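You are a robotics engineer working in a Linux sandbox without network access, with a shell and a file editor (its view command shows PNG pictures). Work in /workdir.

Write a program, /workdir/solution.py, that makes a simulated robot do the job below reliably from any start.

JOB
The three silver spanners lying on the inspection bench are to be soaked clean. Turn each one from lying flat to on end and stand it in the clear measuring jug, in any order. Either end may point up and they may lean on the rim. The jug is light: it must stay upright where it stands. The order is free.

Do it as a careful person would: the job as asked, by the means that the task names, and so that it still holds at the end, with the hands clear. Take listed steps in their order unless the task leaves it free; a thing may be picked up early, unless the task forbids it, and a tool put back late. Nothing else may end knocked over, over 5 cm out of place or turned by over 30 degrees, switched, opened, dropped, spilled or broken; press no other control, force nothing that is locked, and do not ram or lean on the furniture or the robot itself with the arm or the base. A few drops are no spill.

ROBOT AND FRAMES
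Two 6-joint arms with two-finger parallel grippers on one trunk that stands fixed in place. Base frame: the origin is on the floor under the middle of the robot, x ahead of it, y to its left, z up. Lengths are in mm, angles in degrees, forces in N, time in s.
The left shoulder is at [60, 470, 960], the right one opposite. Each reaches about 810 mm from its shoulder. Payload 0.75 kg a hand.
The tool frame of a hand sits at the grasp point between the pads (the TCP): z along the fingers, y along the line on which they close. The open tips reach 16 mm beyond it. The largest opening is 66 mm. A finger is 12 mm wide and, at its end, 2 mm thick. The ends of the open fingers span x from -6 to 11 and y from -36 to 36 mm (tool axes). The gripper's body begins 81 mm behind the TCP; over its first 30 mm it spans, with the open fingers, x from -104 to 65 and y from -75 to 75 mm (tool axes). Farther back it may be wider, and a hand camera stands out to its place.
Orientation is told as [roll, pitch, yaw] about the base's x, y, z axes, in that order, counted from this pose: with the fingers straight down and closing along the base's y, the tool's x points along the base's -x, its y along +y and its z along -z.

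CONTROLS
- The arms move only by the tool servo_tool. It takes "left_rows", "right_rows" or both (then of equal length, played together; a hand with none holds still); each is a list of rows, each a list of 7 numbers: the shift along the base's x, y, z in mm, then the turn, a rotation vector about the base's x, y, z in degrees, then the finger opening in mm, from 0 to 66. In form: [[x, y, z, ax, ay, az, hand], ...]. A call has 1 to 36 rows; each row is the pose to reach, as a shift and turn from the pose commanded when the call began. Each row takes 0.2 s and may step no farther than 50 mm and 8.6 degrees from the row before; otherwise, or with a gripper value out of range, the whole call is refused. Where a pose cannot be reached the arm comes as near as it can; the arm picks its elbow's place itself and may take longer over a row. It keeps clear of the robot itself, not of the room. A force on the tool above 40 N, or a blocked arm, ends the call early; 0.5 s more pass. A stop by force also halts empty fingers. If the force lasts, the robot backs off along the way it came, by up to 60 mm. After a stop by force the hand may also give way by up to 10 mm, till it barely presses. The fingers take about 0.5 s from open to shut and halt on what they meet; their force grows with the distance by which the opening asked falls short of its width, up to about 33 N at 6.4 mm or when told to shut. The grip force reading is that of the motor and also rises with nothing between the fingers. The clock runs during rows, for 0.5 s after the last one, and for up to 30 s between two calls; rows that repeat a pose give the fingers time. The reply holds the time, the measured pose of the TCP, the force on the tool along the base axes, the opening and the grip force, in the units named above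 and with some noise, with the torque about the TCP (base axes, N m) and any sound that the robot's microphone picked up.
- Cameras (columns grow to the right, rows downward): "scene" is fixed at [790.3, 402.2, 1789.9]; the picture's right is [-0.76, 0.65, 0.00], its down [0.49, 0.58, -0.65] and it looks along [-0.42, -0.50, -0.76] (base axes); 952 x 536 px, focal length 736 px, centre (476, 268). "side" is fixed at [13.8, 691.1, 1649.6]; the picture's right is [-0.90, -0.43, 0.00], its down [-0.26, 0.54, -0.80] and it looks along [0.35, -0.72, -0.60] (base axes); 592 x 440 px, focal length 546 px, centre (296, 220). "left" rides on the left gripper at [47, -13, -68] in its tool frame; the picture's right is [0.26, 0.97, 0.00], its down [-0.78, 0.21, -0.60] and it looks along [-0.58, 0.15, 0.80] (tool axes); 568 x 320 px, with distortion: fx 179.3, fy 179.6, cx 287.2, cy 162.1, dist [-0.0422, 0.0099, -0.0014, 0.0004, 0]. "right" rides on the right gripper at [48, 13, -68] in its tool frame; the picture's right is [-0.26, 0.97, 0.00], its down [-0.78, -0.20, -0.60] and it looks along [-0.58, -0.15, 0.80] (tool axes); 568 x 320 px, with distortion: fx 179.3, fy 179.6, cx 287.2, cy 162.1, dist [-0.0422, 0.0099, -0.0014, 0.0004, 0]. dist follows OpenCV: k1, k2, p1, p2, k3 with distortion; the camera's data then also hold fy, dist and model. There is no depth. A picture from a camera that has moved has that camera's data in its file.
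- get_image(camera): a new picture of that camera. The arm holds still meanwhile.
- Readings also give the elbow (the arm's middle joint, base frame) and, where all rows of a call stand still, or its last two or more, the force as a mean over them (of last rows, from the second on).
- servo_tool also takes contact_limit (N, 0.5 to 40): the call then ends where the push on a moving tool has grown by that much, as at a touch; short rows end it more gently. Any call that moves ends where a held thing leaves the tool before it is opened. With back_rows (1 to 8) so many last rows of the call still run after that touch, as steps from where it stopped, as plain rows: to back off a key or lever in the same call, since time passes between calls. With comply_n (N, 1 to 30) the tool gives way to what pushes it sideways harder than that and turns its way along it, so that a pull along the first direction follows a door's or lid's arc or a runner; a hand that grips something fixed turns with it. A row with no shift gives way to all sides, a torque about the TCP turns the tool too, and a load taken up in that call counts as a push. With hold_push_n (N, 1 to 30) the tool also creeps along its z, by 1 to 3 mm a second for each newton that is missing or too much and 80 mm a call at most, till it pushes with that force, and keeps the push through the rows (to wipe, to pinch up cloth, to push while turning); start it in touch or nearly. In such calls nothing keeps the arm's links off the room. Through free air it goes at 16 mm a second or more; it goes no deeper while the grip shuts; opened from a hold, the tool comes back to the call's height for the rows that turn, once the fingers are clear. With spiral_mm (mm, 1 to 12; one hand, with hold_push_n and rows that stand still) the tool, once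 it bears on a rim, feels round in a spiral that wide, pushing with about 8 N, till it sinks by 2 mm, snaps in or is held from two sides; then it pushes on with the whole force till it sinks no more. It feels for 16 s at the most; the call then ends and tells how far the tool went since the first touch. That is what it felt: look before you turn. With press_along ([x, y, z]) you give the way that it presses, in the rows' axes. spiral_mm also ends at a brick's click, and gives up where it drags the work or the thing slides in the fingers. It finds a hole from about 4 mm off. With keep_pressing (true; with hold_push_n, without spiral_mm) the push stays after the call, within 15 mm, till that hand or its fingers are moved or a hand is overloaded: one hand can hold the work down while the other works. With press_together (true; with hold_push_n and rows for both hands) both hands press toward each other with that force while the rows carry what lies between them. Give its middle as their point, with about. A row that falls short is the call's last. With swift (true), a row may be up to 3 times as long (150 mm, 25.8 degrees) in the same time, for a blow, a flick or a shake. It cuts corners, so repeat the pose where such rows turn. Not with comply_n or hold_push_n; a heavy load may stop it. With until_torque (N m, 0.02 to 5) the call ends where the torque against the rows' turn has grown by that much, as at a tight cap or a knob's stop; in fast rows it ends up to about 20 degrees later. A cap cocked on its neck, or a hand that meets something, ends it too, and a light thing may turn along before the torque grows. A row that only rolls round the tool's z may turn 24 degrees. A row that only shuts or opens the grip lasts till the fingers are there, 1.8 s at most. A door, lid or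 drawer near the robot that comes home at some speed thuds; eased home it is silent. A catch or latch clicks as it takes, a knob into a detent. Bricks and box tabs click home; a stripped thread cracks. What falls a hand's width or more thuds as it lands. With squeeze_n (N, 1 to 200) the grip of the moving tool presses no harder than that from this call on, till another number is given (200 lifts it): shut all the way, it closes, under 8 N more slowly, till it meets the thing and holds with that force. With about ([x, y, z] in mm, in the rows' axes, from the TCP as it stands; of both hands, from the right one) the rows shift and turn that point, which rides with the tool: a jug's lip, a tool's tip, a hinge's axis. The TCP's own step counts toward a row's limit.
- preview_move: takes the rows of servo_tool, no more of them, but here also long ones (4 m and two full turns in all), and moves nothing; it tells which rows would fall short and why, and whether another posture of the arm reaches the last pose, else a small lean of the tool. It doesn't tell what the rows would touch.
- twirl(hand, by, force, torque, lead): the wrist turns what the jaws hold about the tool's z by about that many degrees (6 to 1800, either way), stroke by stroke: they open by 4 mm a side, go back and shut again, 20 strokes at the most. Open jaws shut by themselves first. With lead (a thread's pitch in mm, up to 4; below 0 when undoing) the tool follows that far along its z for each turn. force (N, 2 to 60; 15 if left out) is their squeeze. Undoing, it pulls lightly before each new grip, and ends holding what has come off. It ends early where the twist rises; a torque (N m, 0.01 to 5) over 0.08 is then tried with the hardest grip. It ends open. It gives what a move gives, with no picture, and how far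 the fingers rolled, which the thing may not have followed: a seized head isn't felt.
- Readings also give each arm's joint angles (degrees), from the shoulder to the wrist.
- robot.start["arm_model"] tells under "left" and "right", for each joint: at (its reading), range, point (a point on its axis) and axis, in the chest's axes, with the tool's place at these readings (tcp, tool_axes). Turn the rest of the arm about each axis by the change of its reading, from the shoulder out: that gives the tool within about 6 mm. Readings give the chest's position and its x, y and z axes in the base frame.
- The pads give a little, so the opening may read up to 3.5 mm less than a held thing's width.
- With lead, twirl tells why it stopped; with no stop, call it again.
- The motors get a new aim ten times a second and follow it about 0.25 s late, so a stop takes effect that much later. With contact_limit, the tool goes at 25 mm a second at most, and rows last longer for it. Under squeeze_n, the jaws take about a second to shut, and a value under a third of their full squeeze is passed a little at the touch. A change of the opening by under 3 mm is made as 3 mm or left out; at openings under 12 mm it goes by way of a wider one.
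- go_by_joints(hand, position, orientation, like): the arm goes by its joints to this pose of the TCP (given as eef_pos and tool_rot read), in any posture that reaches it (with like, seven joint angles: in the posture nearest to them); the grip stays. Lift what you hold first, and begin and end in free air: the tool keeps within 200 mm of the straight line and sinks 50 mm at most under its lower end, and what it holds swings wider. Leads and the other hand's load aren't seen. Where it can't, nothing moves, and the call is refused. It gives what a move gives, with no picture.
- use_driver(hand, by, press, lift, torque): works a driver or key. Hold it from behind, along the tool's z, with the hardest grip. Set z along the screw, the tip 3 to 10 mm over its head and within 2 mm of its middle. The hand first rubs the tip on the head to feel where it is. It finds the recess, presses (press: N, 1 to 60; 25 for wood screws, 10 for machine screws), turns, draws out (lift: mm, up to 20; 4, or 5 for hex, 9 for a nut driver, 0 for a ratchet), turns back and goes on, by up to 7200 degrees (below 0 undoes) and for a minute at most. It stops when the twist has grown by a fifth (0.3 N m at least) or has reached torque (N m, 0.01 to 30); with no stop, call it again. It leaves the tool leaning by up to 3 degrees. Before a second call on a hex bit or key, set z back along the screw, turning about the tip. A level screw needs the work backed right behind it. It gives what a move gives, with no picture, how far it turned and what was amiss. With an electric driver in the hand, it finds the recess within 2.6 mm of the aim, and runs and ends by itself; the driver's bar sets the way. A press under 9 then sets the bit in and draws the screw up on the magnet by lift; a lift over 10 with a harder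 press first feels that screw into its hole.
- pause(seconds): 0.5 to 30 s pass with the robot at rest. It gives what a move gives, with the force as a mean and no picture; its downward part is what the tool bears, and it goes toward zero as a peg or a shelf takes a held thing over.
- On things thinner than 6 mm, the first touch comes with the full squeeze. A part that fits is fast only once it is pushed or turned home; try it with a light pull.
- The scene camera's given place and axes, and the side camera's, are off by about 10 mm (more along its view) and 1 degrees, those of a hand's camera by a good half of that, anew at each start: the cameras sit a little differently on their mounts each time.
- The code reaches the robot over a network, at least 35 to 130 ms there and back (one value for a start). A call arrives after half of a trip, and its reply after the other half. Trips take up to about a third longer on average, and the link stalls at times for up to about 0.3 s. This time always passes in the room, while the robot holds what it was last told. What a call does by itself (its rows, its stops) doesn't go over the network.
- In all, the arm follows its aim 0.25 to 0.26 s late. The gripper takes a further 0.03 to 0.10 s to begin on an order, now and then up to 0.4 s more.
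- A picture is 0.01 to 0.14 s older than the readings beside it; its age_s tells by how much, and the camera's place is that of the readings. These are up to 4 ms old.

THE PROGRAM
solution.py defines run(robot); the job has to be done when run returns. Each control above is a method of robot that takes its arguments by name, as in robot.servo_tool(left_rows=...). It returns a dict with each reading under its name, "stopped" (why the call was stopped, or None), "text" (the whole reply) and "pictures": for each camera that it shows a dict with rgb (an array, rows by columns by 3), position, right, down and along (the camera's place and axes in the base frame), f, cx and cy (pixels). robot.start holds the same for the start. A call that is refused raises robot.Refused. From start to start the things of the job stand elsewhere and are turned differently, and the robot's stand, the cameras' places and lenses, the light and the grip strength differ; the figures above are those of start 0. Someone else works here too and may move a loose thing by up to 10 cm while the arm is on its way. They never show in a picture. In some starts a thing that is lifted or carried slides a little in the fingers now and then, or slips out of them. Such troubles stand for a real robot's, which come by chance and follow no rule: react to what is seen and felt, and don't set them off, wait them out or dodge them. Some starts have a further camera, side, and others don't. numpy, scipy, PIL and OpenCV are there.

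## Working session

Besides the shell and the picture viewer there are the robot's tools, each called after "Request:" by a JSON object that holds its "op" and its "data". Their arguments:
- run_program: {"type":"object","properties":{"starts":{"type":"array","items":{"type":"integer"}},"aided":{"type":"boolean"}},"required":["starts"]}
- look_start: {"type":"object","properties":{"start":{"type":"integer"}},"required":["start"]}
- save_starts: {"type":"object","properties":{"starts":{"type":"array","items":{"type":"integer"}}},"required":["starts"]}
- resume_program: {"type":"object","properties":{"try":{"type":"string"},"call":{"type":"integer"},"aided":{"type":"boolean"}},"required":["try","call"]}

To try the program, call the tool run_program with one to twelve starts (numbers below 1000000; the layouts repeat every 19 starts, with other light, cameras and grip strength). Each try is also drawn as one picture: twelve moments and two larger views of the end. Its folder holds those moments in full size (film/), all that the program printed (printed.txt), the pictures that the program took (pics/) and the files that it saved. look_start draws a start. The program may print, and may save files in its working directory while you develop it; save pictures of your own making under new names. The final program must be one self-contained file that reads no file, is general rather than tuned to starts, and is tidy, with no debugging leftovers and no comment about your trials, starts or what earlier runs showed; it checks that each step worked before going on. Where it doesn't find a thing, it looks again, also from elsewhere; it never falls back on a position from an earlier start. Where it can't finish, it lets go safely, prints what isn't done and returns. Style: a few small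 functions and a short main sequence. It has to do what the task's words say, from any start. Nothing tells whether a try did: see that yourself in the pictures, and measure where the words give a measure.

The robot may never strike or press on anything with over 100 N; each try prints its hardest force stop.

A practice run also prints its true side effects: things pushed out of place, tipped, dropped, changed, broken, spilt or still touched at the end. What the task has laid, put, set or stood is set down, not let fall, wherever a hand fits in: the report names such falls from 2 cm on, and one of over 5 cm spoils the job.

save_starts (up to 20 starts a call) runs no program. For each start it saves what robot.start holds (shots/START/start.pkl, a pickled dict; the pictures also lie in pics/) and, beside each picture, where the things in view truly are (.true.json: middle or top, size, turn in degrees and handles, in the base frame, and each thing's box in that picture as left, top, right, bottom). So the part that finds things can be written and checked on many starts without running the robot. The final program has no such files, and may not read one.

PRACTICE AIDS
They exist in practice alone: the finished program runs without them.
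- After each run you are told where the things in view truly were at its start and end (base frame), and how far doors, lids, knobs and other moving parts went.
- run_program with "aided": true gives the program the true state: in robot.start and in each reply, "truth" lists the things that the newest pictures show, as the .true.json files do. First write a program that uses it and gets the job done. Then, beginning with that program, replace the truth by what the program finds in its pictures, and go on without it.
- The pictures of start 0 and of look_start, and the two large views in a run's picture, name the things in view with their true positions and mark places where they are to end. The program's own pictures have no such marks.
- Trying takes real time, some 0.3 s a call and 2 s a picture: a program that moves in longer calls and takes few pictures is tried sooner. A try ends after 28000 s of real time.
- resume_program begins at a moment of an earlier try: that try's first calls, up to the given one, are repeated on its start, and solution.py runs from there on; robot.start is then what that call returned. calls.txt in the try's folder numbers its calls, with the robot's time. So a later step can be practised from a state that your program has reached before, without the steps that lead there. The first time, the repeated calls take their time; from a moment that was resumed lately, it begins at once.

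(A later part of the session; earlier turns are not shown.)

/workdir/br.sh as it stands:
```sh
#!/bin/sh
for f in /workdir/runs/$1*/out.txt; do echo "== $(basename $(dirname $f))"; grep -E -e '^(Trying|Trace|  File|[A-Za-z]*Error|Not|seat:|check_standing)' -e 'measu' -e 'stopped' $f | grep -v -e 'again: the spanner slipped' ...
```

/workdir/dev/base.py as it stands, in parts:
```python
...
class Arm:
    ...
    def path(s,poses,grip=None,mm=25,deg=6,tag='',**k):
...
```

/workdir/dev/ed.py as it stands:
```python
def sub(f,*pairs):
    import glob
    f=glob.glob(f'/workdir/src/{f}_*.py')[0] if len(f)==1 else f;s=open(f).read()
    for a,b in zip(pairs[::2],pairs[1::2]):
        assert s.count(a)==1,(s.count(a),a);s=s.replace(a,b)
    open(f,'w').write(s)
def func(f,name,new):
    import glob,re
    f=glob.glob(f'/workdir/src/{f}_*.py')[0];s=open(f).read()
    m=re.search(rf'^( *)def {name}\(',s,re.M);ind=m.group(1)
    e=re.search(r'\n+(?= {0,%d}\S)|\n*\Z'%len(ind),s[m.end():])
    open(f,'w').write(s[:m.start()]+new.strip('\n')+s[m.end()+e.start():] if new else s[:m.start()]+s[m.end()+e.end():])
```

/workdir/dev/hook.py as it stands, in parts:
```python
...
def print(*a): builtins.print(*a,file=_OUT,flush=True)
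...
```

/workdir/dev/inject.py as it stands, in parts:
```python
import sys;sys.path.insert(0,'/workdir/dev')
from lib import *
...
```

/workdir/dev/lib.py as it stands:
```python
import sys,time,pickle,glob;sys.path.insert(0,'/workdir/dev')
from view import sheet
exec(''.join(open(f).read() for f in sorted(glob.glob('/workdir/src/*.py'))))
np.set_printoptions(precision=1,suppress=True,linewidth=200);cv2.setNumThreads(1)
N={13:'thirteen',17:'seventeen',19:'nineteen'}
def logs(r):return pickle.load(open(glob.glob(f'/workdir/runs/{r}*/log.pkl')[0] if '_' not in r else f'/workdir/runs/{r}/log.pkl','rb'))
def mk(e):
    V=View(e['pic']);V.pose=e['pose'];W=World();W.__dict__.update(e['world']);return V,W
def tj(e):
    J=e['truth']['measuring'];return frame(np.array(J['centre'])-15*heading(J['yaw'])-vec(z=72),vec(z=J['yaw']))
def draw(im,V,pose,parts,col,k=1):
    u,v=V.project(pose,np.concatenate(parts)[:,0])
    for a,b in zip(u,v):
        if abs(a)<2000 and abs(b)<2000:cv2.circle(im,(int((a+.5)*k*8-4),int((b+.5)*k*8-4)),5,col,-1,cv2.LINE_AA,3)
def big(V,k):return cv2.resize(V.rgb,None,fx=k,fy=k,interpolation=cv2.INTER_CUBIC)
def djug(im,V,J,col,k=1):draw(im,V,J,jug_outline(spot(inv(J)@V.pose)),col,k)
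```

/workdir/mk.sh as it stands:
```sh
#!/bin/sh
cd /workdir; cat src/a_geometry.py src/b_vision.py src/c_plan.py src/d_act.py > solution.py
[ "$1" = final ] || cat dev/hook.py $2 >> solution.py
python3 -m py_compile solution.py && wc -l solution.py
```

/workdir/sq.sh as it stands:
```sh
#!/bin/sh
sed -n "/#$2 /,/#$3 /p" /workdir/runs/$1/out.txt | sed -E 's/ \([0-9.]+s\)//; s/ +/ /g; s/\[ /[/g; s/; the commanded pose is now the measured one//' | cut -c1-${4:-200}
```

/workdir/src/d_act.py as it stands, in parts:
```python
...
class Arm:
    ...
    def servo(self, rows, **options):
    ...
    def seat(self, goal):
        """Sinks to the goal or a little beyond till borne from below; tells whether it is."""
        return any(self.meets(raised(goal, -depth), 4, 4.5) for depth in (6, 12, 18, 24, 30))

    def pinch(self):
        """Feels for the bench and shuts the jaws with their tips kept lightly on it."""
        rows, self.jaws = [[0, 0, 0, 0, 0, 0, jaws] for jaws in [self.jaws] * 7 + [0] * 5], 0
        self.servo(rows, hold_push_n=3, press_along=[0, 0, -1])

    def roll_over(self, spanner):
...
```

```bash
cd /workdir; grep -c "grasp/pinch" runs/0[34]*/out.txt | awk -F: '{s+=$2}END{print s" pinches"}'; grep -B5 "grasp/pinch.*passed its limit" runs/0[234]*/out.txt | grep -E "pinch|straddle [lr]|look:" | sed -E 's/runs.//; s/.out.txt//; s/ +/ /g; s/\[ /[/g; s/\(left hand.*limit//; s/\(right hand.*limit//; s/\(the read.*stop\)//' | cut -c1-170
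```

```text
318 pinches
023_start12-look: view 4 right q[374. 46. 78. 49. 32. -81.] mount 0.45 [48.1 16.2 -77.3] (0.4s)
023_start12: #15 30s grasp/pinch r n12 d[0 0 0 0 0 0 0] p[315 -88 878] F[0 0 -2] o22.8 stopped in row 8  at 40 N ; the commanded pose is now the measured one [thirt [318 
024_start18-look: view 4 left q[290. -40. 71. -40. 36. 84.] mount 0.43 [42.8 -12.6 -70.5] (0.2s)
024_start18: #15 26s grasp/pinch l n12 d[0 0 0 0 0 0 0] p[267 201 876] F[5 0 -2] o31.3 stopped in row 8  at 40 N ; the commanded pose is now the measured one [thirt [268 
026_start18- #81 173s grasp/straddle l n5 d[0 0 -20 0 0 0 42] p[331 194 876] F[1 5 15] o42.2 
026_start18-look: view 19 left q[343. -33. 74. -38. 41. 86.] (0.0s)
026_start18: #83 175s grasp/pinch l n12 d[0 0 0 0 0 0 0] p[329 194 876] F[-1 1 0] o27.9 stopped in row 8  at 40 N ; the commanded pose is now the measured one [seven [333
026_start7- #61 124s grasp/straddle l n5 d[1 -1 -20 0 0 0 42] p[267 196 877] F[1 2 16] o42.5 
026_start7-look: view 13 left q[295. -40. 72. -40. 37. 84.] (0.0s)
026_start7: #63 126s grasp/pinch l n12 d[0 0 0 0 0 0 0] p[266 195 876] F[1 -1 -3] o16.3 stopped in row 8  at 40 N ; the commanded pose is now the measured one 
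032_start311- #14 36s grasp/straddle l n6 d[0 0 -20 0 0 0 42] p[268 206 876] F[0 4 16] o42.6 
032_start311-look: view 4 left q[288. -38. 71. -40. 37. 85.] mount 0.35 [37.1 -14.5 -65.1] (0.4s)
032_start311: #16 39s grasp/pinch l n12 d[0 0 0 0 0 0 0] p[268 206 876] F[0 0 -3] o29.3 stopped in row 8  at 40 N ; the commanded pose is now the measured one [thirt [271
033_start311- #14 38s grasp/straddle l n6 d[0 1 -21 0 0 0 42] p[264 207 877] F[0 4 16] o42.6 
033_start311-look: view 4 left q[285. -39. 71. -40. 37. 86.] mount 0.28 [38.7 -16.1 -63.4] (0.4s)
033_start311: #16 40s grasp/pinch l n12 d[0 0 0 0 0 0 0] p[263 207 876] F[3 0 -1] o17.7 stopped in row 8  at 40 N ; the commanded pose is now the measured one 
033_start311- #29 72s grasp/straddle l n6 d[0 1 -21 0 0 0 42] p[262 208 877] F[0 6 16] o42.0 
033_start311-look: view 7 left q[278. -39. 71. -40. 35. 82.] (0.0s)
033_start311: #31 74s grasp/pinch l n12 d[0 0 0 0 0 0 0] p[262 208 877] F[1 0 -1] o32.5 stopped in row 8  at 40 N ; the commanded pose is now the measured one [thirt [269
034_start311- #26 63s grasp/straddle l n6 d[0 0 -21 0 0 0 42] p[287 281 876] F[2 4 13] o42.2 
034_start311-look: view 7 left q[267. -22. 70. -40. 44. 100.] (0.0s)
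034_start311: #28 66s grasp/pinch l n12 d[0 0 0 0 0 0 0] p[285 281 876] F[3 -2 0] o22.4 stopped in row 8  at 42 N ; the commanded pose is now the measured one [thirt [290
034_start317- #13 33s grasp/straddle l n5 d[0 0 -19 0 0 0 42] p[266 198 876] F[0 1 10] o42.2 
034_start317-look: view 4 left q[292. -40. 72. -40. 37. 84.] mount 0.26 [43.5 -17.4 -66.6] (0.5s)
034_start317: #15 36s grasp/pinch l n12 d[0 0 0 0 0 0 0] p[261 197 876] F[0 2 3] o18.0 stopped in row 8  at 40 N ; the commanded pose is now the measured one 
034_start329- #136 293s grasp/straddle l n2 d[-1 -1 -5 0 0 0 42] p[401 -4 882] F[5 -2 20] o42.4 
034_start329-look: view 25 left q[530. -51. 78. -12. 55. 51.] (0.0s)
034_start329: #138 295s grasp/pinch l n12 d[0 0 0 0 0 0 0] p[400 -6 881] F[0 0 0] o22.6 stopped in row 8  at 40 N ; the commanded pose is now the measured one [ninet [404
035_start335- #13 34s grasp/straddle r n5 d[0 1 -20 0 0 0 42] p[318 -92 878] F[0 -5 15] o42.8 
035_start335-look: view 4 right q[369. 46. 78. 51. 30. -81.] mount 0.45 [46.9 17.6 -73.6] (0.4s)
035_start335: #15 38s grasp/pinch r n12 d[0 0 0 0 0 0 0] p[314 -90 878] F[0 1 0] o14.0 stopped in row 8  at 40 N ; the commanded pose is now the measured one [thirt [319 
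036_start338- #13 35s grasp/straddle r n6 d[1 -1 -20 0 0 0 42] p[319 -91 879] F[-3 -7 12] o42.6 
036_start338-look: view 4 right q[373. 46. 78. 50. 32. -81.] mount 0.42 [47.1 9.5 -71. ] (0.4s)
036_start338: #15 38s grasp/pinch r n12 d[0 0 0 0 0 0 0] p[317 -91 879] F[-2 0 -1] o13.9 stopped in row 8  at 40 N ; the commanded pose is now the measured one [thirt [31
036_start338- #29 71s grasp/straddle r n6 d[0 0 -22 0 0 0 42] p[316 -89 879] F[0 -5 14] o42.3 
036_start338-look: view 7 right q[370. 47. 78. 50. 30. -80.] (0.0s)
036_start338: #31 74s grasp/pinch r n12 d[0 0 0 0 0 0 0] p[313 -87 879] F[0 0 -1] o26.4 stopped in row 8  at 40 N ; the commanded pose is now the measured one [thirt [314
043_start360- #42 117s grasp/straddle l n6 d[-1 0 -20 0 0 0 42] p[268 208 877] F[0 7 21] o42.3 
043_start360-look: view 10 left q[283. -39. 71. -39. 35. 83.] (0.0s)
043_start360: #44 120s grasp/pinch l n12 d[0 0 0 0 0 0 0] p[263 208 876] F[3 0 -3] o15.7 stopped in row 8  at 40 N ; the commanded pose is now the measured one [thirt [27
043_start360- #98 251s grasp/straddle l n5 d[-1 0 -19 0 0 0 42] p[328 200 876] F[2 2 13] o42.0 
043_start360-look: view 23 left q[336. -33. 74. -38. 41. 87.] (0.0s)
043_start360: #100 254s grasp/pinch l n12 d[0 0 0 0 0 0 0] p[323 198 876] F[0 0 0] o16.1 stopped in row 8  at 40 N ; the commanded pose is now the measured one [seven [32
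```

```bash
cd /workdir; cat > /tmp/e.py <<'EOF'
import sys;sys.path.insert(0,'/workdir/dev')
from ed import *
sub('d','''        """Feels for the bench and shuts the jaws with their tips kept lightly on it."""
        rows, self.jaws = [[0, 0, 0, 0, 0, 0, jaws] for jaws in [self.jaws] * 7 + [0] * 5], 0
        self.servo(rows, hold_push_n=3, press_along=[0, 0, -1])
''','''        """Feels for the bench and slowly shuts the jaws with their tips kept lightly on it."""
        openings, self.jaws = [*[self.jaws] * 6, *np.arange(self.jaws, 12, -6), 0, 0, 0, 0], 0
        self.servo([[0, 0, 0, 0, 0, 0, opening] for opening in openings], hold_push_n=3, press_along=[0, 0, -1])
''','for depth in (6, 12, 18, 24, 30))','for depth in (-7, 6, 12, 18, 24, 30))')
EOF
python3 /tmp/e.py; ./mk.sh
```

```text
1362 solution.py
```

Request:
{"op": "run_program", "data": {"starts": [311,338,360,367,368,369,370,371], "aided": true}}

```text
start 311: the program ran to its end; ended at 563 s after 270 calls; force stops 0; side effects: none; picture: runs/044_start311/film.png
truly, at the start (base frame, mm): nineteen millimetre spanner middle [390.0, 150.0, 865.0], turned -90.0 degrees; measuring jug middle [515.0, 110.0, 932.0], turned 0.0 degrees; seventeen millimetre spanner middle [330.0, 150.0, 865.0], turned -90.0 degrees; thirteen millimetre spanner middle [270.0, 150.0, 864.0], turned -90.0 degrees; press ram middle [360.0, 400.0, 1052.0], slid to -0.0 (shut 0.0, open 60.0); press lever middle [402.0, 456.0, 1180.0], turned to -0.0 degrees (shut 0.0, open 100.0); steel end plug middle [500.0, 320.0, 871.0], turned -90.0 degrees; steel end plug middle [510.0, 390.0, 871.0], turned -20.0 degrees; steel end plug middle [495.0, 465.0, 871.0], turned 50.0 degrees
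truly, at the end (base frame, mm): nineteen millimetre spanner middle [526.0, 117.0, 963.0], turned 149.0 degrees; measuring jug middle [514.0, 110.0, 932.0], turned 0.0 degrees; seventeen millimetre spanner middle [513.0, 101.0, 949.0], turned 170.0 degrees; thirteen millimetre spanner middle [512.0, 82.0, 946.0], turned -16.0 degrees; press ram middle [360.0, 400.0, 1052.0], slid to -0.0 (shut 0.0, open 60.0); press lever middle [402.0, 456.0, 1180.0], turned to -0.0 degrees (shut 0.0, open 100.0); oil can middle [360.0, 700.0, 953.0], turned -15.0 degrees; steel end plug middle [495.0, 465.0, 871.0], turned 50.0 degrees
truly, parts that move: press ram slides from 0 (shut) to 60 (open) mm: -0 at the start, -0 to -0 on the way, -0 at the end; press lever turns from 0 (shut) to 100 (open) degrees: -0 at the start, -0 to -0 on the way, -0 at the end; jaw drawer slides from 0 (shut) to 380 (open) mm: 0 at the start, 0 to 0 on the way, 0 at the end; toggle clamp bar turns from -3 (shut) to 100 (open) degrees: 81.1 at the start, 81.1 to 81.1 on the way, 81.1 at the end; toggle clamp link turns from -170 (shut) to 15 (open) degrees: -116.5 at the start, -116.5 to -116.5 on the way, -116.5 at the end; toggle clamp lever turns from -2 (shut) to 85 (open) degrees: 85 at the start, 85 to 85 on the way, 85 at the end

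start 338: the program ran to its end; ended at 327 s after 165 calls; force stops 0; side effects: none; picture: runs/044_start338/film.png
truly, at the start (base frame, mm): nineteen millimetre spanner middle [440.0, -50.0, 865.0], turned -90.0 degrees; measuring jug middle [565.0, -90.0, 932.0], turned 0.0 degrees; seventeen millimetre spanner middle [380.0, -50.0, 865.0], turned -90.0 degrees; thirteen millimetre spanner middle [320.0, -50.0, 864.0], turned -90.0 degrees; press lever middle [452.0, 256.0, 1180.0], turned to -0.0 degrees (shut 0.0, open 100.0); oil can middle [410.0, 500.0, 953.0], turned -15.0 degrees; press ram middle [410.0, 200.0, 1052.0], slid to -0.0 (shut 0.0, open 60.0); oil pad tin middle [585.0, 510.0, 870.0], turned -90.0 degrees; rubber stamp middle [600.0, 380.0, 899.0], turned -10.0 degrees
truly, at the end (base frame, mm): nineteen millimetre spanner middle [556.0, -71.0, 962.0], turned 16.0 degrees; measuring jug middle [562.0, -91.0, 932.0], turned -1.0 degrees; seventeen millimetre spanner middle [560.0, -85.0, 951.0], turned 38.0 degrees; thirteen millimetre spanner middle [562.0, -77.0, 941.0], turned -22.0 degrees; oil can middle [410.0, 500.0, 953.0], turned -15.0 degrees; press lever middle [452.0, 256.0, 1180.0], turned to -0.0 degrees (shut 0.0, open 100.0); press ram middle [410.0, 200.0, 1052.0], slid to -0.0 (shut 0.0, open 60.0)
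truly, parts that move: press lever turns from 0 (shut) to 100 (open) degrees: -0 at the start, -0 to -0 on the way, -0 at the end; press ram slides from 0 (shut) to 60 (open) mm: -0 at the start, -0 to -0 on the way, -0 at the end; jaw drawer slides from 0 (shut) to 380 (open) mm: 0 at the start, 0 to 0 on the way, 0 at the end

start 360: the program ran to its end; ended at 438 s after 207 calls; force stops 0; side effects: none; picture: runs/044_start360/film.png
truly, at the start (base frame, mm): nineteen millimetre spanner middle [390.0, 150.0, 865.0], turned -90.0 degrees; measuring jug middle [515.0, 110.0, 932.0], turned 0.0 degrees; seventeen millimetre spanner middle [330.0, 150.0, 865.0], turned -90.0 degrees; thirteen millimetre spanner middle [270.0, 150.0, 864.0], turned -90.0 degrees; press ram middle [360.0, 400.0, 1052.0], slid to -0.0 (shut 0.0, open 60.0); press lever middle [402.0, 456.0, 1180.0], turned to -0.0 degrees (shut 0.0, open 100.0); steel end plug middle [500.0, 320.0, 871.0], turned -90.0 degrees; steel end plug middle [510.0, 390.0, 871.0], turned -20.0 degrees; steel end plug middle [495.0, 465.0, 871.0], turned 50.0 degrees
truly, at the end (base frame, mm): nineteen millimetre spanner middle [519.0, 113.0, 956.0], turned 167.0 degrees; measuring jug middle [514.0, 110.0, 932.0], turned 0.0 degrees; seventeen millimetre spanner middle [510.0, 85.0, 954.0], turned 151.0 degrees; thirteen millimetre spanner middle [525.0, 106.0, 945.0], turned 141.0 degrees; press lever middle [402.0, 456.0, 1180.0], turned to -0.0 degrees (shut 0.0, open 100.0); press ram middle [360.0, 400.0, 1052.0], slid to -0.0 (shut 0.0, open 60.0); oil can middle [360.0, 700.0, 953.0], turned -15.0 degrees; steel end plug middle [495.0, 465.0, 871.0], turned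 50.0 degrees
truly, parts that move: press ram slides from 0 (shut) to 60 (open) mm: -0 at the start, -0 to -0 on the way, -0 at the end; press lever turns from 0 (shut) to 100 (open) degrees: -0 at the start, -0 to -0 on the way, -0 at the end; jaw drawer slides from 0 (shut) to 380 (open) mm: 0 at the start, 0 to 0 on the way, 0 at the end

start 367: the program ran to its end; ended at 356 s after 188 calls; force stops 0; side effects: none; picture: runs/044_start367/film.png
truly, at the start (base frame, mm): nineteen millimetre spanner middle [440.0, 0.0, 865.0], turned -90.0 degrees; measuring jug middle [565.0, -40.0, 932.0], turned 0.0 degrees; seventeen millimetre spanner middle [380.0, 0.0, 865.0], turned -90.0 degrees; thirteen millimetre spanner middle [320.0, 0.0, 864.0], turned -90.0 degrees; press lever middle [452.0, 306.0, 1180.0], turned to -0.0 degrees (shut 0.0, open 100.0); press ram middle [410.0, 250.0, 1052.0], slid to -0.0 (shut 0.0, open 60.0); oil can middle [410.0, 550.0, 953.0], turned -15.0 degrees; rubber stamp middle [600.0, 430.0, 899.0], turned -10.0 degrees; steel end plug middle [545.0, 315.0, 871.0], turned 50.0 degrees; oil pad tin middle [585.0, 560.0, 870.0], turned -90.0 degrees
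truly, at the end (base frame, mm): nineteen millimetre spanner middle [562.0, -50.0, 958.0], turned -10.0 degrees; measuring jug middle [562.0, -43.0, 932.0], turned 4.0 degrees; seventeen millimetre spanner middle [564.0, -41.0, 954.0], turned 57.0 degrees; thirteen millimetre spanner middle [566.0, -38.0, 943.0], turned 56.0 degrees; press lever middle [452.0, 306.0, 1180.0], turned to -0.0 degrees (shut 0.0, open 100.0); press ram middle [410.0, 250.0, 1052.0], slid to -0.0 (shut 0.0, open 60.0); oil can middle [410.0, 550.0, 953.0], turned -15.0 degrees
truly, parts that move: press lever turns from 0 (shut) to 100 (open) degrees: -0 at the start, -0 to -0 on the way, -0 at the end; press ram slides from 0 (shut) to 60 (open) mm: -0 at the start, -0 to -0 on the way, -0 at the end; jaw drawer slides from 0 (shut) to 380 (open) mm: 0 at the start, 0 to 0 on the way, 0 at the end

start 368: the program ran to its end; ended at 338 s after 174 calls; force stops 0; side effects: none; picture: runs/044_start368/film.png
truly, at the start (base frame, mm): nineteen millimetre spanner middle [390.0, 150.0, 865.0], turned -90.0 degrees; measuring jug middle [515.0, 110.0, 932.0], turned 0.0 degrees; seventeen millimetre spanner middle [330.0, 150.0, 865.0], turned -90.0 degrees; thirteen millimetre spanner middle [270.0, 150.0, 864.0], turned -90.0 degrees; press ram middle [360.0, 400.0, 1052.0], slid to -0.0 (shut 0.0, open 60.0); press lever middle [402.0, 456.0, 1180.0], turned to -0.0 degrees (shut 0.0, open 100.0); steel end plug middle [500.0, 320.0, 871.0], turned -90.0 degrees; steel end plug middle [510.0, 390.0, 871.0], turned -20.0 degrees
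truly, at the end (base frame, mm): nineteen millimetre spanner middle [522.0, 115.0, 958.0], turned 154.0 degrees; measuring jug middle [515.0, 110.0, 932.0], turned 0.0 degrees; seventeen millimetre spanner middle [526.0, 107.0, 954.0], turned 124.0 degrees; thirteen millimetre spanner middle [503.0, 82.0, 945.0], turned -37.0 degrees; press lever middle [402.0, 456.0, 1180.0], turned to -0.0 degrees (shut 0.0, open 100.0); press ram middle [360.0, 400.0, 1052.0], slid to -0.0 (shut 0.0, open 60.0); oil can middle [360.0, 700.0, 953.0], turned -15.0 degrees; steel end plug middle [495.0, 465.0, 871.0], turned 50.0 degrees
truly, parts that move: press ram slides from 0 (shut) to 60 (open) mm: -0 at the start, -0 to -0 on the way, -0 at the end; press lever turns from 0 (shut) to 100 (open) degrees: -0 at the start, -0 to -0 on the way, -0 at the end; jaw drawer slides from 0 (shut) to 380 (open) mm: 0 at the start, 0 to 0 on the way, 0 at the end

start 369: the program ran to its end; ended at 385 s after 207 calls; force stops 0; side effects: none; picture: runs/044_start369/film.png
truly, at the start (base frame, mm): nineteen millimetre spanner middle [440.0, -50.0, 865.0], turned -90.0 degrees; measuring jug middle [565.0, -90.0, 932.0], turned 0.0 degrees; seventeen millimetre spanner middle [380.0, -50.0, 865.0], turned -90.0 degrees; thirteen millimetre spanner middle [320.0, -50.0, 864.0], turned -90.0 degrees; press lever middle [452.0, 256.0, 1180.0], turned to -0.0 degrees (shut 0.0, open 100.0); oil can middle [410.0, 500.0, 953.0], turned -15.0 degrees; press ram middle [410.0, 200.0, 1052.0], slid to -0.0 (shut 0.0, open 60.0); oil pad tin middle [585.0, 510.0, 870.0], turned -90.0 degrees; rubber stamp middle [600.0, 380.0, 899.0], turned -10.0 degrees
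truly, at the end (base frame, mm): nineteen millimetre spanner middle [567.0, -107.0, 961.0], turned 19.0 degrees; measuring jug middle [559.0, -90.0, 932.0], turned -2.0 degrees; seventeen millimetre spanner middle [557.0, -80.0, 952.0], turned 4.0 degrees; thirteen millimetre spanner middle [560.0, -83.0, 942.0], turned 42.0 degrees; press lever middle [452.0, 256.0, 1180.0], turned to -0.0 degrees (shut 0.0, open 100.0); press ram middle [410.0, 200.0, 1052.0], slid to -0.0 (shut 0.0, open 60.0); oil can middle [410.0, 500.0, 953.0], turned -15.0 degrees
truly, parts that move: press lever turns from 0 (shut) to 100 (open) degrees: -0 at the start, -0 to -0 on the way, -0 at the end; press ram slides from 0 (shut) to 60 (open) mm: -0 at the start, -0 to -0 on the way, -0 at the end; jaw drawer slides from 0 (shut) to 380 (open) mm: 0 at the start, 0 to 0 on the way, 0 at the end

start 370: the program ran to its end; ended at 401 s after 199 calls; force stops 0; side effects: none; picture: runs/044_start370/film.png
truly, at the start (base frame, mm): nineteen millimetre spanner middle [390.0, -50.0, 865.0], turned -90.0 degrees; measuring jug middle [515.0, -90.0, 932.0], turned 0.0 degrees; seventeen millimetre spanner middle [330.0, -50.0, 865.0], turned -90.0 degrees; thirteen millimetre spanner middle [270.0, -50.0, 864.0], turned -90.0 degrees; press lever middle [402.0, 256.0, 1180.0], turned to -0.0 degrees (shut 0.0, open 100.0); oil can middle [360.0, 500.0, 953.0], turned -15.0 degrees; press ram middle [360.0, 200.0, 1052.0], slid to -0.0 (shut 0.0, open 60.0); oil pad tin middle [535.0, 510.0, 870.0], turned -90.0 degrees; rubber stamp middle [550.0, 380.0, 899.0], turned -10.0 degrees; degreaser spray bottle trigger middle [680.0, 551.0, 1040.0], turned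 to -0.0 degrees (shut 0.0, open 20.0); steel end plug middle [495.0, 265.0, 871.0], turned 50.0 degrees
truly, at the end (base frame, mm): nineteen millimetre spanner middle [485.0, -68.0, 959.0], turned 35.0 degrees; measuring jug middle [495.0, -92.0, 932.0], turned -10.0 degrees; seventeen millimetre spanner middle [495.0, -69.0, 956.0], turned 24.0 degrees; thirteen millimetre spanner middle [506.0, -91.0, 944.0], turned 38.0 degrees; oil can middle [360.0, 500.0, 953.0], turned -15.0 degrees; press lever middle [402.0, 256.0, 1180.0], turned to -0.0 degrees (shut 0.0, open 100.0); press ram middle [360.0, 200.0, 1052.0], slid to -0.0 (shut 0.0, open 60.0)
truly, parts that move: press lever turns from 0 (shut) to 100 (open) degrees: -0 at the start, -0 to -0 on the way, -0 at the end; press ram slides from 0 (shut) to 60 (open) mm: -0 at the start, -0 to -0 on the way, -0 at the end; degreaser spray bottle trigger turns from 0 (shut) to 20 (open) degrees: -0 at the start, -0 to -0 on the way, -0 at the end; jaw drawer slides from 0 (shut) to 380 (open) mm: 0 at the start, 0 to 0 on the way, 0 at the end

start 371: the program ran to its end; ended at 402 s after 203 calls; force stops 0; side effects: none; picture: runs/044_start371/film.png
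truly, at the start (base frame, mm): nineteen millimetre spanner middle [440.0, 50.0, 865.0], turned -90.0 degrees; measuring jug middle [565.0, 10.0, 932.0], turned 0.0 degrees; seventeen millimetre spanner middle [380.0, 50.0, 865.0], turned -90.0 degrees; thirteen millimetre spanner middle [320.0, 50.0, 864.0], turned -90.0 degrees; press ram middle [410.0, 300.0, 1052.0], slid to -0.0 (shut 0.0, open 60.0); press lever middle [452.0, 356.0, 1180.0], turned to -0.0 degrees (shut 0.0, open 100.0); steel end plug middle [550.0, 220.0, 871.0], turned -90.0 degrees; steel end plug middle [560.0, 290.0, 871.0], turned -20.0 degrees; steel end plug middle [545.0, 365.0, 871.0], turned 50.0 degrees
truly, at the end (base frame, mm): nineteen millimetre spanner middle [558.0, 1.0, 959.0], turned 144.0 degrees; measuring jug middle [565.0, 10.0, 932.0], turned 0.0 degrees; seventeen millimetre spanner middle [556.0, -14.0, 953.0], turned 144.0 degrees; thirteen millimetre spanner middle [563.0, 12.0, 939.0], turned 133.0 degrees; press lever middle [452.0, 356.0, 1180.0], turned to -0.0 degrees (shut 0.0, open 100.0); press ram middle [410.0, 300.0, 1052.0], slid to -0.0 (shut 0.0, open 60.0); oil can middle [410.0, 600.0, 953.0], turned -15.0 degrees
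truly, parts that move: press ram slides from 0 (shut) to 60 (open) mm: -0 at the start, -0 to -0 on the way, -0 at the end; press lever turns from 0 (shut) to 100 (open) degrees: -0 at the start, -0 to -0 on the way, -0 at the end; jaw drawer slides from 0 (shut) to 380 (open) mm: 0 at the start, 0 to 0 on the way, 0 at the end
```

```bash
cd /workdir; ./br.sh 044
```

```text
== 044_start311
!spanner has moved;seat high 1 true 3.0;fs 17:2; #112 lower/seat [measu [514 109 932] y0 t0 z0];seat high -1 true 2.0;fs 17:2 19:6;!arm did not get there;!spanner sits badly in the fingers;seat high -2 true 5.0;fs 17:2 19:6 13:5;
== 044_start338
seat high -1 true 2.0;fs 13:4;seat high 0 true 3.0;fs 13:3 17:4;seat high -4 true 3.0; #148 withdraw/set_jaws [measu [562 -91 932] y-2 t0 z0];fs 13:3 17:4 19:9;
== 044_start360
!spanner sits badly in the fingers;seat high -2 true 2.0;fs 13:2;!spanner is not between the fingers as planned;seat high -3 true 4.0;fs 13:3 17:2;seat high -3 true 3.0;fs 13:4 17:5 19:27;
== 044_start367
seat high -1 true 3.0;fs 13:1;!spanner has moved;seat high 1 true 3.0; #89 withdraw/set_jaws [measu [562 -43 932] y4 t0 z0];fs 13:10 17:6;!spanner did not reach the jug's floor;seat high 0 true 5.0;fs 13:11 17:9 19:6;
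== 044_start368
!spanner sits badly in the fingers;seat high 0 true 8.0;fs 13:3;seat high 2 true 3.0;fs 13:2 17:12;seat high -1 true 6.0;fs 13:2 17:10 19:4;
== 044_start369
seat high -1 true 4.0;fs 13:3;seat high 0 true 3.0; #84 withdraw/set_jaws [measu [561 -89 932] y-4 t0 z0];fs 13:3 17:5; #142 stand/lower SLIP [ninet [567 -107 961] y19 t106 z-4] [measu [559 -90 932] y-2 t0 z0] [seven [557 -80 952] y4 t62 z-1] [thirt [560 -83 942] y42 t61 z3];fs 13:3 17:6 19:28;!spanner did not lie where it was;Not done, or not seen to be: standing the 19 mm spanner in the jug;
== 044_start370
seat high 0 true 2.0;fs 13:3; #78 lower/seat [measu [514 -89 933] y0 t1 z-1]; #79 lower/seat [measu [511 -88 935] y0 t2 z-2]; #81 lower/seat [measu [505 -94 934] y-6 t1 z-1];seat high -17 true 4.0; #83 withdraw/set_jaws [measu [503 -91 936] y-7 t4 z-3]; #84 stand/withdraw [measu [496 -92 932] y-10 t0 z0];fs 13:2 17:3; #135 look_from/travel SLIP [ninet [310 -24 865] y-84 t1 z-2];!spanner's ends cannot be told apart;seat high 2 true 3.0;fs 13:2 17:14 19:11;
== 044_start371
seat high -2 true 4.0;fs 13:2;seat high 2 true 5.0;fs 13:2 17:4;seat high 2 true 3.0;fs 13:4 17:4 19:8;
```

```bash
cd /workdir; ./sq.sh 044_start370 70 85 250 | grep -v "^look"; cat dev/st_jug.py | head -30; grep -h "^seat:" runs/04[134]*/out.txt runs/03[3-6]*/out.txt | awk '{if($6<7)print $4,$8}' | python3 -c "
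import sys,numpy as np
a=np.loadtxt(sys.stdin);print(len(a),np.percentile(a[:,0],[1,5,25,50,75,95,99]),np.corrcoef(a.T)[0,1],np.polyfit(a[:,1],a[:,0],1),a[:,0].std(),(a[:,0]-0.6*a[:,1]).std())"
```

```text
 #70 151s lower/reach r n2 d[-3 -3 11 1 -1 0 0] p[466 -91 1171] F[2 2 -9] o17.7 [seven [486 -92 1145] y164 t92 z183]
 #71 152s stand/lower r n5 d[7 3 -47 -1 3 0 0] p[470 -93 1143] F[4 7 5] o17.7 [seven [489 -94 1118] y175 t92 z156]
 #72 154s stand/lower r n3 d[4 5 -19 -1 1 0 0] p[471 -91 1131] F[-4 -6 -2] o17.7 [seven [491 -93 1105] y133 t90 z144]
 #73 154s stand/lower r n1 d[2 3 -7 -1 0 0 0] p[474 -89 1120] F[-8 -13 -7] o17.7 [seven [493 -91 1094] y92 t89 z132]
 #74 156s stand/lower r n6 d[6 21 -46 -3 6 0 0] p[480 -68 1075] F[-9 -15 -6] o17.7 [seven [495 -71 1047] y36 t82 z86]
 #75 158s stand/lower r n5 d[13 6 -42 -2 4 0 0] p[490 -60 1033] F[-12 -15 -6] o17.3 [seven [507 -63 1007] y32 t79 z47]
 #76 160s lower/seat r n6 d[8 1 -20 -1 2 0 0] p[498 -59 1013] F[-12 -14 -4] o17.3 [seven [513 -62 987] y31 t76 z27]
 #77 161s lower/seat r n4 d[0 0 -13 0 0 0 0] p[499 -59 1004] F[1 2 6] o17.3 [seven [514 -62 978] y30 t76 z18]
 #78 162s lower/seat r n3 d[-1 0 -10 0 0 0 0] p[500 -58 995] F[7 8 9] o17.3 [measu [514 -89 933] y0 t1 z-1] [seven [515 -60 970] y29 t77 z10] [thirt [528 -79 948] y55 t71 z3]
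 #79 163s lower/seat r n2 d[-2 -2 -8 -1 0 0 0] p[500 -60 990] F[3 4 7] o17.3 [measu [511 -88 935] y0 t2 z-2] [seven [516 -63 965] y30 t76 z5] [thirt [525 -77 949] y60 t72 z4]
 #80 164s lower/seat r n3 d[-2 1 -8 0 1 0 0] p[501 -60 990] F[10 9 12] o17.3 [seven [517 -64 964] y29 t76 z4]
 #81 165s lower/seat r n1 d[0 0 9 0 0 0 0] p[499 -62 989] F[-5 -7 0] o17.3 [measu [505 -94 934] y-6 t1 z-1] [seven [514 -66 963] y30 t74 z4] [thirt [520 -85 948] y51 t72 z3]
 #82 pic right 
note_grip: v16 0.14 tip[45.3 0.1 1.5] lean40 az1 side-0 true [30.3 -8.7 -1.9]
seat: True high -17 true 4.0 jugz -1 inside score 0.17 [-7.7 -3. -0.3]
 #83 167s withdraw/set_jaws r n2 d[0 0 0 0 0 0 31] p[498 -62 988] F[2 0 3] o30.9 [measu [503 -91 936] y-7 t4 z-3] [seven [511 -60 964] y40 t74 z4] [thirt [519 -83 950] y54 t70 z6]
 #84 169s stand/withdraw r n6 d[-6 -3 45 0 0 0 31] p[493 -64 1005] F[1 0 -7] o31.3 [measu [496 -92 932] y-10 t0 z0] [seven [507 -64 962] y23 t73 z3] [thirt [512 -86 946] y41 t69 z2]
 #85 170s stand/withdraw r n4 d[0 -1 29 2 -2 0 31] p[493 -62 1033] F[2 0 -7] o31.3 
from lib import *
for f in sorted(sum([glob.glob(f'/workdir/runs/{a}*/log.pkl') for a in sys.argv[1:]],[])):
    L=pickle.load(open(f,'rb'));o=[]
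    for i,e in enumerate(L[:-1]):
        if 'check_jug' in e['who'] and e['held'] and 'line_up' in L[i+1]['who']:
            J=spot(tj(e));R=frame(turn=vec(z=-bearing(e['tool'][:3,2])))[:3,:3]
            off=R@(spot(e['tool'])-J);err=R@(spot(L[i+1]['world']['jug'])-J)
            o.append(f"v{i}{e['hand'][0]}({off[0]:.0f},{off[1]:.0f},{off[2]:.0f}):({err[0]:.0f},{err[1]:.0f})")
    print(f.split('/')[-2].replace('start','')[2:],' '.join(o[:3]))
162 [-14.17 -11.    -4.    -1.     1.     4.     8.  ] 0.38957836470560764 [0.79007885 0.30052037] 4.548645600870299 4.210908964314721
```

```bash
cd /workdir && ls && cat mk.sh && wc -l src/*.py && cat src/a_geometry.py
```

```text
__pycache__
br.sh
dev
lg.sh
mk.sh
pics
runs
shots
solution.py
sq.sh
src
src_017
src_021
src_026
src_032
src_036
start0
summ.py
tr.sh
#!/bin/sh
cd /workdir; cat src/a_geometry.py src/b_vision.py src/c_plan.py src/d_act.py > solution.py
[ "$1" = final ] || cat dev/hook.py $2 >> solution.py
python3 -m py_compile solution.py && wc -l solution.py
  148 src/a_geometry.py
  338 src/b_vision.py
  315 src/c_plan.py
  490 src/d_act.py
 1291 total
"""Stands three spanners on end in a measuring jug.

Lengths are in mm and angles in degrees; poses are 4 x 4 matrices in the base frame.
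A spanner's x points to its fork. A grip is the tool's pose in the frame of a spanner.
"""
from collections import Counter
from itertools import permutations, product

import cv2
import numpy as np
from numpy.linalg import inv, norm
from scipy.spatial.transform import Rotation

BENCH = 860.0
WORK_AREA = np.array([[150, -600], [800, 600]])
LENGTHS = {13: 175.0, 17: 202.0, 19: 216.0}
JUG_HEIGHT, JUG_FLOOR = 145.0, 4.0
JUG_FOOT, JUG_RIM, JUG_SPOUT = 50.0, 59.0, 70.0
PRESS_GREEN = 9.0
PRESS_BODY = [((-55, -125, 0), (55, 100, 22)), ((-30, 10, 22), (30, 80, 170)), ((-30, -100, 170), (30, 80, 240))]
PRESS_ROOM = [((-60, -135, 0), (60, 135, 22)), ((-50, -110, 0), (50, 110, 330)), ((-70, -45, 0), (70, 45, 455))]

SHOULDERS = {"left": np.array([60.0, 470, 960]), "right": np.array([60.0, -470, 960])}
LINK, WRIST_TO_TCP = 303.0, 200.0
HAND_BODY = [((-15, -75, -108), (19, 75, -81)), ((-25, -25, -200), (25, 25, -81)),
             ((44, -24, -87), (65, 24, -67)), ((-106, -21, -142), (-58, 21, -102))]
FINGERTIP = (4, 0, 16)
FINGER_SHADOW = np.array([(7, 0, 16), (-4, 0, 16), (-26, 0, -80), (15, 36, -38), (15, 66, -48), (-30, 120, -70)])
EDGEWISE, OPEN, WIDEST = 8.0, 42.0, 66.0
# A spanner is let go at this lean, with its foot so far beside the jug's middle that others fit in next to it.
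LEAN, LANE = 18.0, 21.0
# How far the left and the right arm swing inward, one survey after the other, while something is missing.
LOOKOUTS = [(-15, -15), (30, -15), (-15, 30), (60, -15), (-15, 60), (10, 10)]
STEPS, KNOCKS = 60, 5


# ---------------------------------------------------------------- geometry

def vec(x=0, y=0, z=0):
    return np.stack(np.broadcast_arrays(x, y, z), -1).astype(float)


def heading(angle):
    return vec(np.cos(np.radians(angle)), np.sin(np.radians(angle)))


def bearing(v):
    return np.degrees(np.arctan2(v[..., 1], v[..., 0]))


def unit(v):
    return v / norm(v, axis=-1, keepdims=True)


def excess(value, limit, step):
    return (np.maximum(value - limit, 0) / step) ** 2


def frame(shift=(0, 0, 0), turn=(0, 0, 0)):
    """Poses from shifts and rotation vectors."""
    shift, turn = np.broadcast_arrays(np.asarray(shift, float), np.radians(turn))
    pose = np.zeros(shift.shape[:-1] + (4, 4))
    pose[..., :3, :3] = Rotation.from_rotvec(turn.reshape(-1, 3).copy()).as_matrix().reshape(shift.shape + (3,))
    pose[..., :3, 3], pose[..., 3, 3] = shift, 1
    return pose


def on_plane(x_y_yaw):
    return frame(x_y_yaw * (1, 1, 0), x_y_yaw * (0, 0, 1))


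def spot(pose):
    return pose[..., :3, 3]


def turn_between(first, second):
    return Rotation.from_matrix(second[:3, :3] @ first[:3, :3].T).as_rotvec(degrees=True)


def raised(pose, height):
    return frame(vec(z=height)) @ pose


def flat(pose, height):
    """The pose laid flat at a height over the bench, with the same side up."""
    return frame((*pose[:2, 3], BENCH + height), vec(z=bearing(pose[:3, 0]))) @ frame(turn=vec(180 * (pose[2, 2] < 0)))


def on_end(size, end, foot, up, facing):
    """Spanners with the fork (end 1) or the ring (end -1) toward up, the other end at foot and their z toward facing."""
    x = unit(up) * end
    y = unit(np.cross(heading(facing), x))
    poses = frame(foot + unit(up) * LENGTHS[size] / 2)
    poses[..., :3, :3] = np.stack([x, y, np.cross(x, y)], -1)
    return poses


def at_rest(size, end, foot, leaning, facing):
    """Spanners that stand on the jug's floor and lean on its rim, as shifts from the jug."""
    along = np.sum(foot * heading(leaning), -1, keepdims=True)
    to_rim = np.sqrt(abs(along ** 2 + (JUG_RIM - 6) ** 2 - np.sum(foot ** 2, -1, keepdims=True))) - along
    return on_end(size, end, foot + vec(z=JUG_FLOOR), heading(leaning) * to_rim + vec(z=JUG_HEIGHT - JUG_FLOOR), facing)


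def foot_of(size, pose):
    return spot(pose) - pose[..., :3, 0] * np.sign(pose[..., 2, :1]) * LENGTHS[size] / 2


def about(point, turn):
    return frame(point, turn) @ frame(-point)


def blend(first, second, shares):
    """The poses that lie these shares of the straight way from the first to the second."""
    part = np.asarray(shares)[..., None]
    return frame(part * spot(second - first)) @ about(spot(first), part * turn_between(first, second)) @ first


def all_ways_round(pose):
    """A spanner as it is, turned over, and both of these end for end."""
    return pose @ frame(turn=[(0, 0, 0), (180, 0, 0), (0, 180, 0), (0, 0, 180)])


def place(pose, points):
    return points @ np.swapaxes(pose[..., :3, :3], -1, -2) + pose[..., None, :3, 3]


def grid(*axes):
    return np.stack(np.meshgrid(*axes, indexing="ij"), -1).reshape(-1, len(axes))


def fill(boxes, step):
    """Points throughout boxes that are given by their lowest and highest corners."""
    return np.concatenate([grid(*(np.linspace(a, b, int((b - a) / step) + 2) for a, b in zip(*box))) for box in boxes])


def search(score, spread, rounds, count=300):
    """Narrows a random cloud of parameters down on the best score(parameters, round)."""
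    rng = np.random.default_rng(0)
    cloud = rng.normal(size=(count * 6, len(spread)))
    for stage in rounds:
        value = score(cloud * spread, stage)
        best = cloud[np.argsort(-value)[:count // 10]]
        a, b, c = best[rng.integers(len(best), size=(3, count))]
        cloud = np.r_[best, a + (b - c) * rng.uniform(0.1, 0.7, (count, 1)) + rng.normal(size=a.shape) * 0.02 * stage]
    return best[0] * spread, value.max()
```

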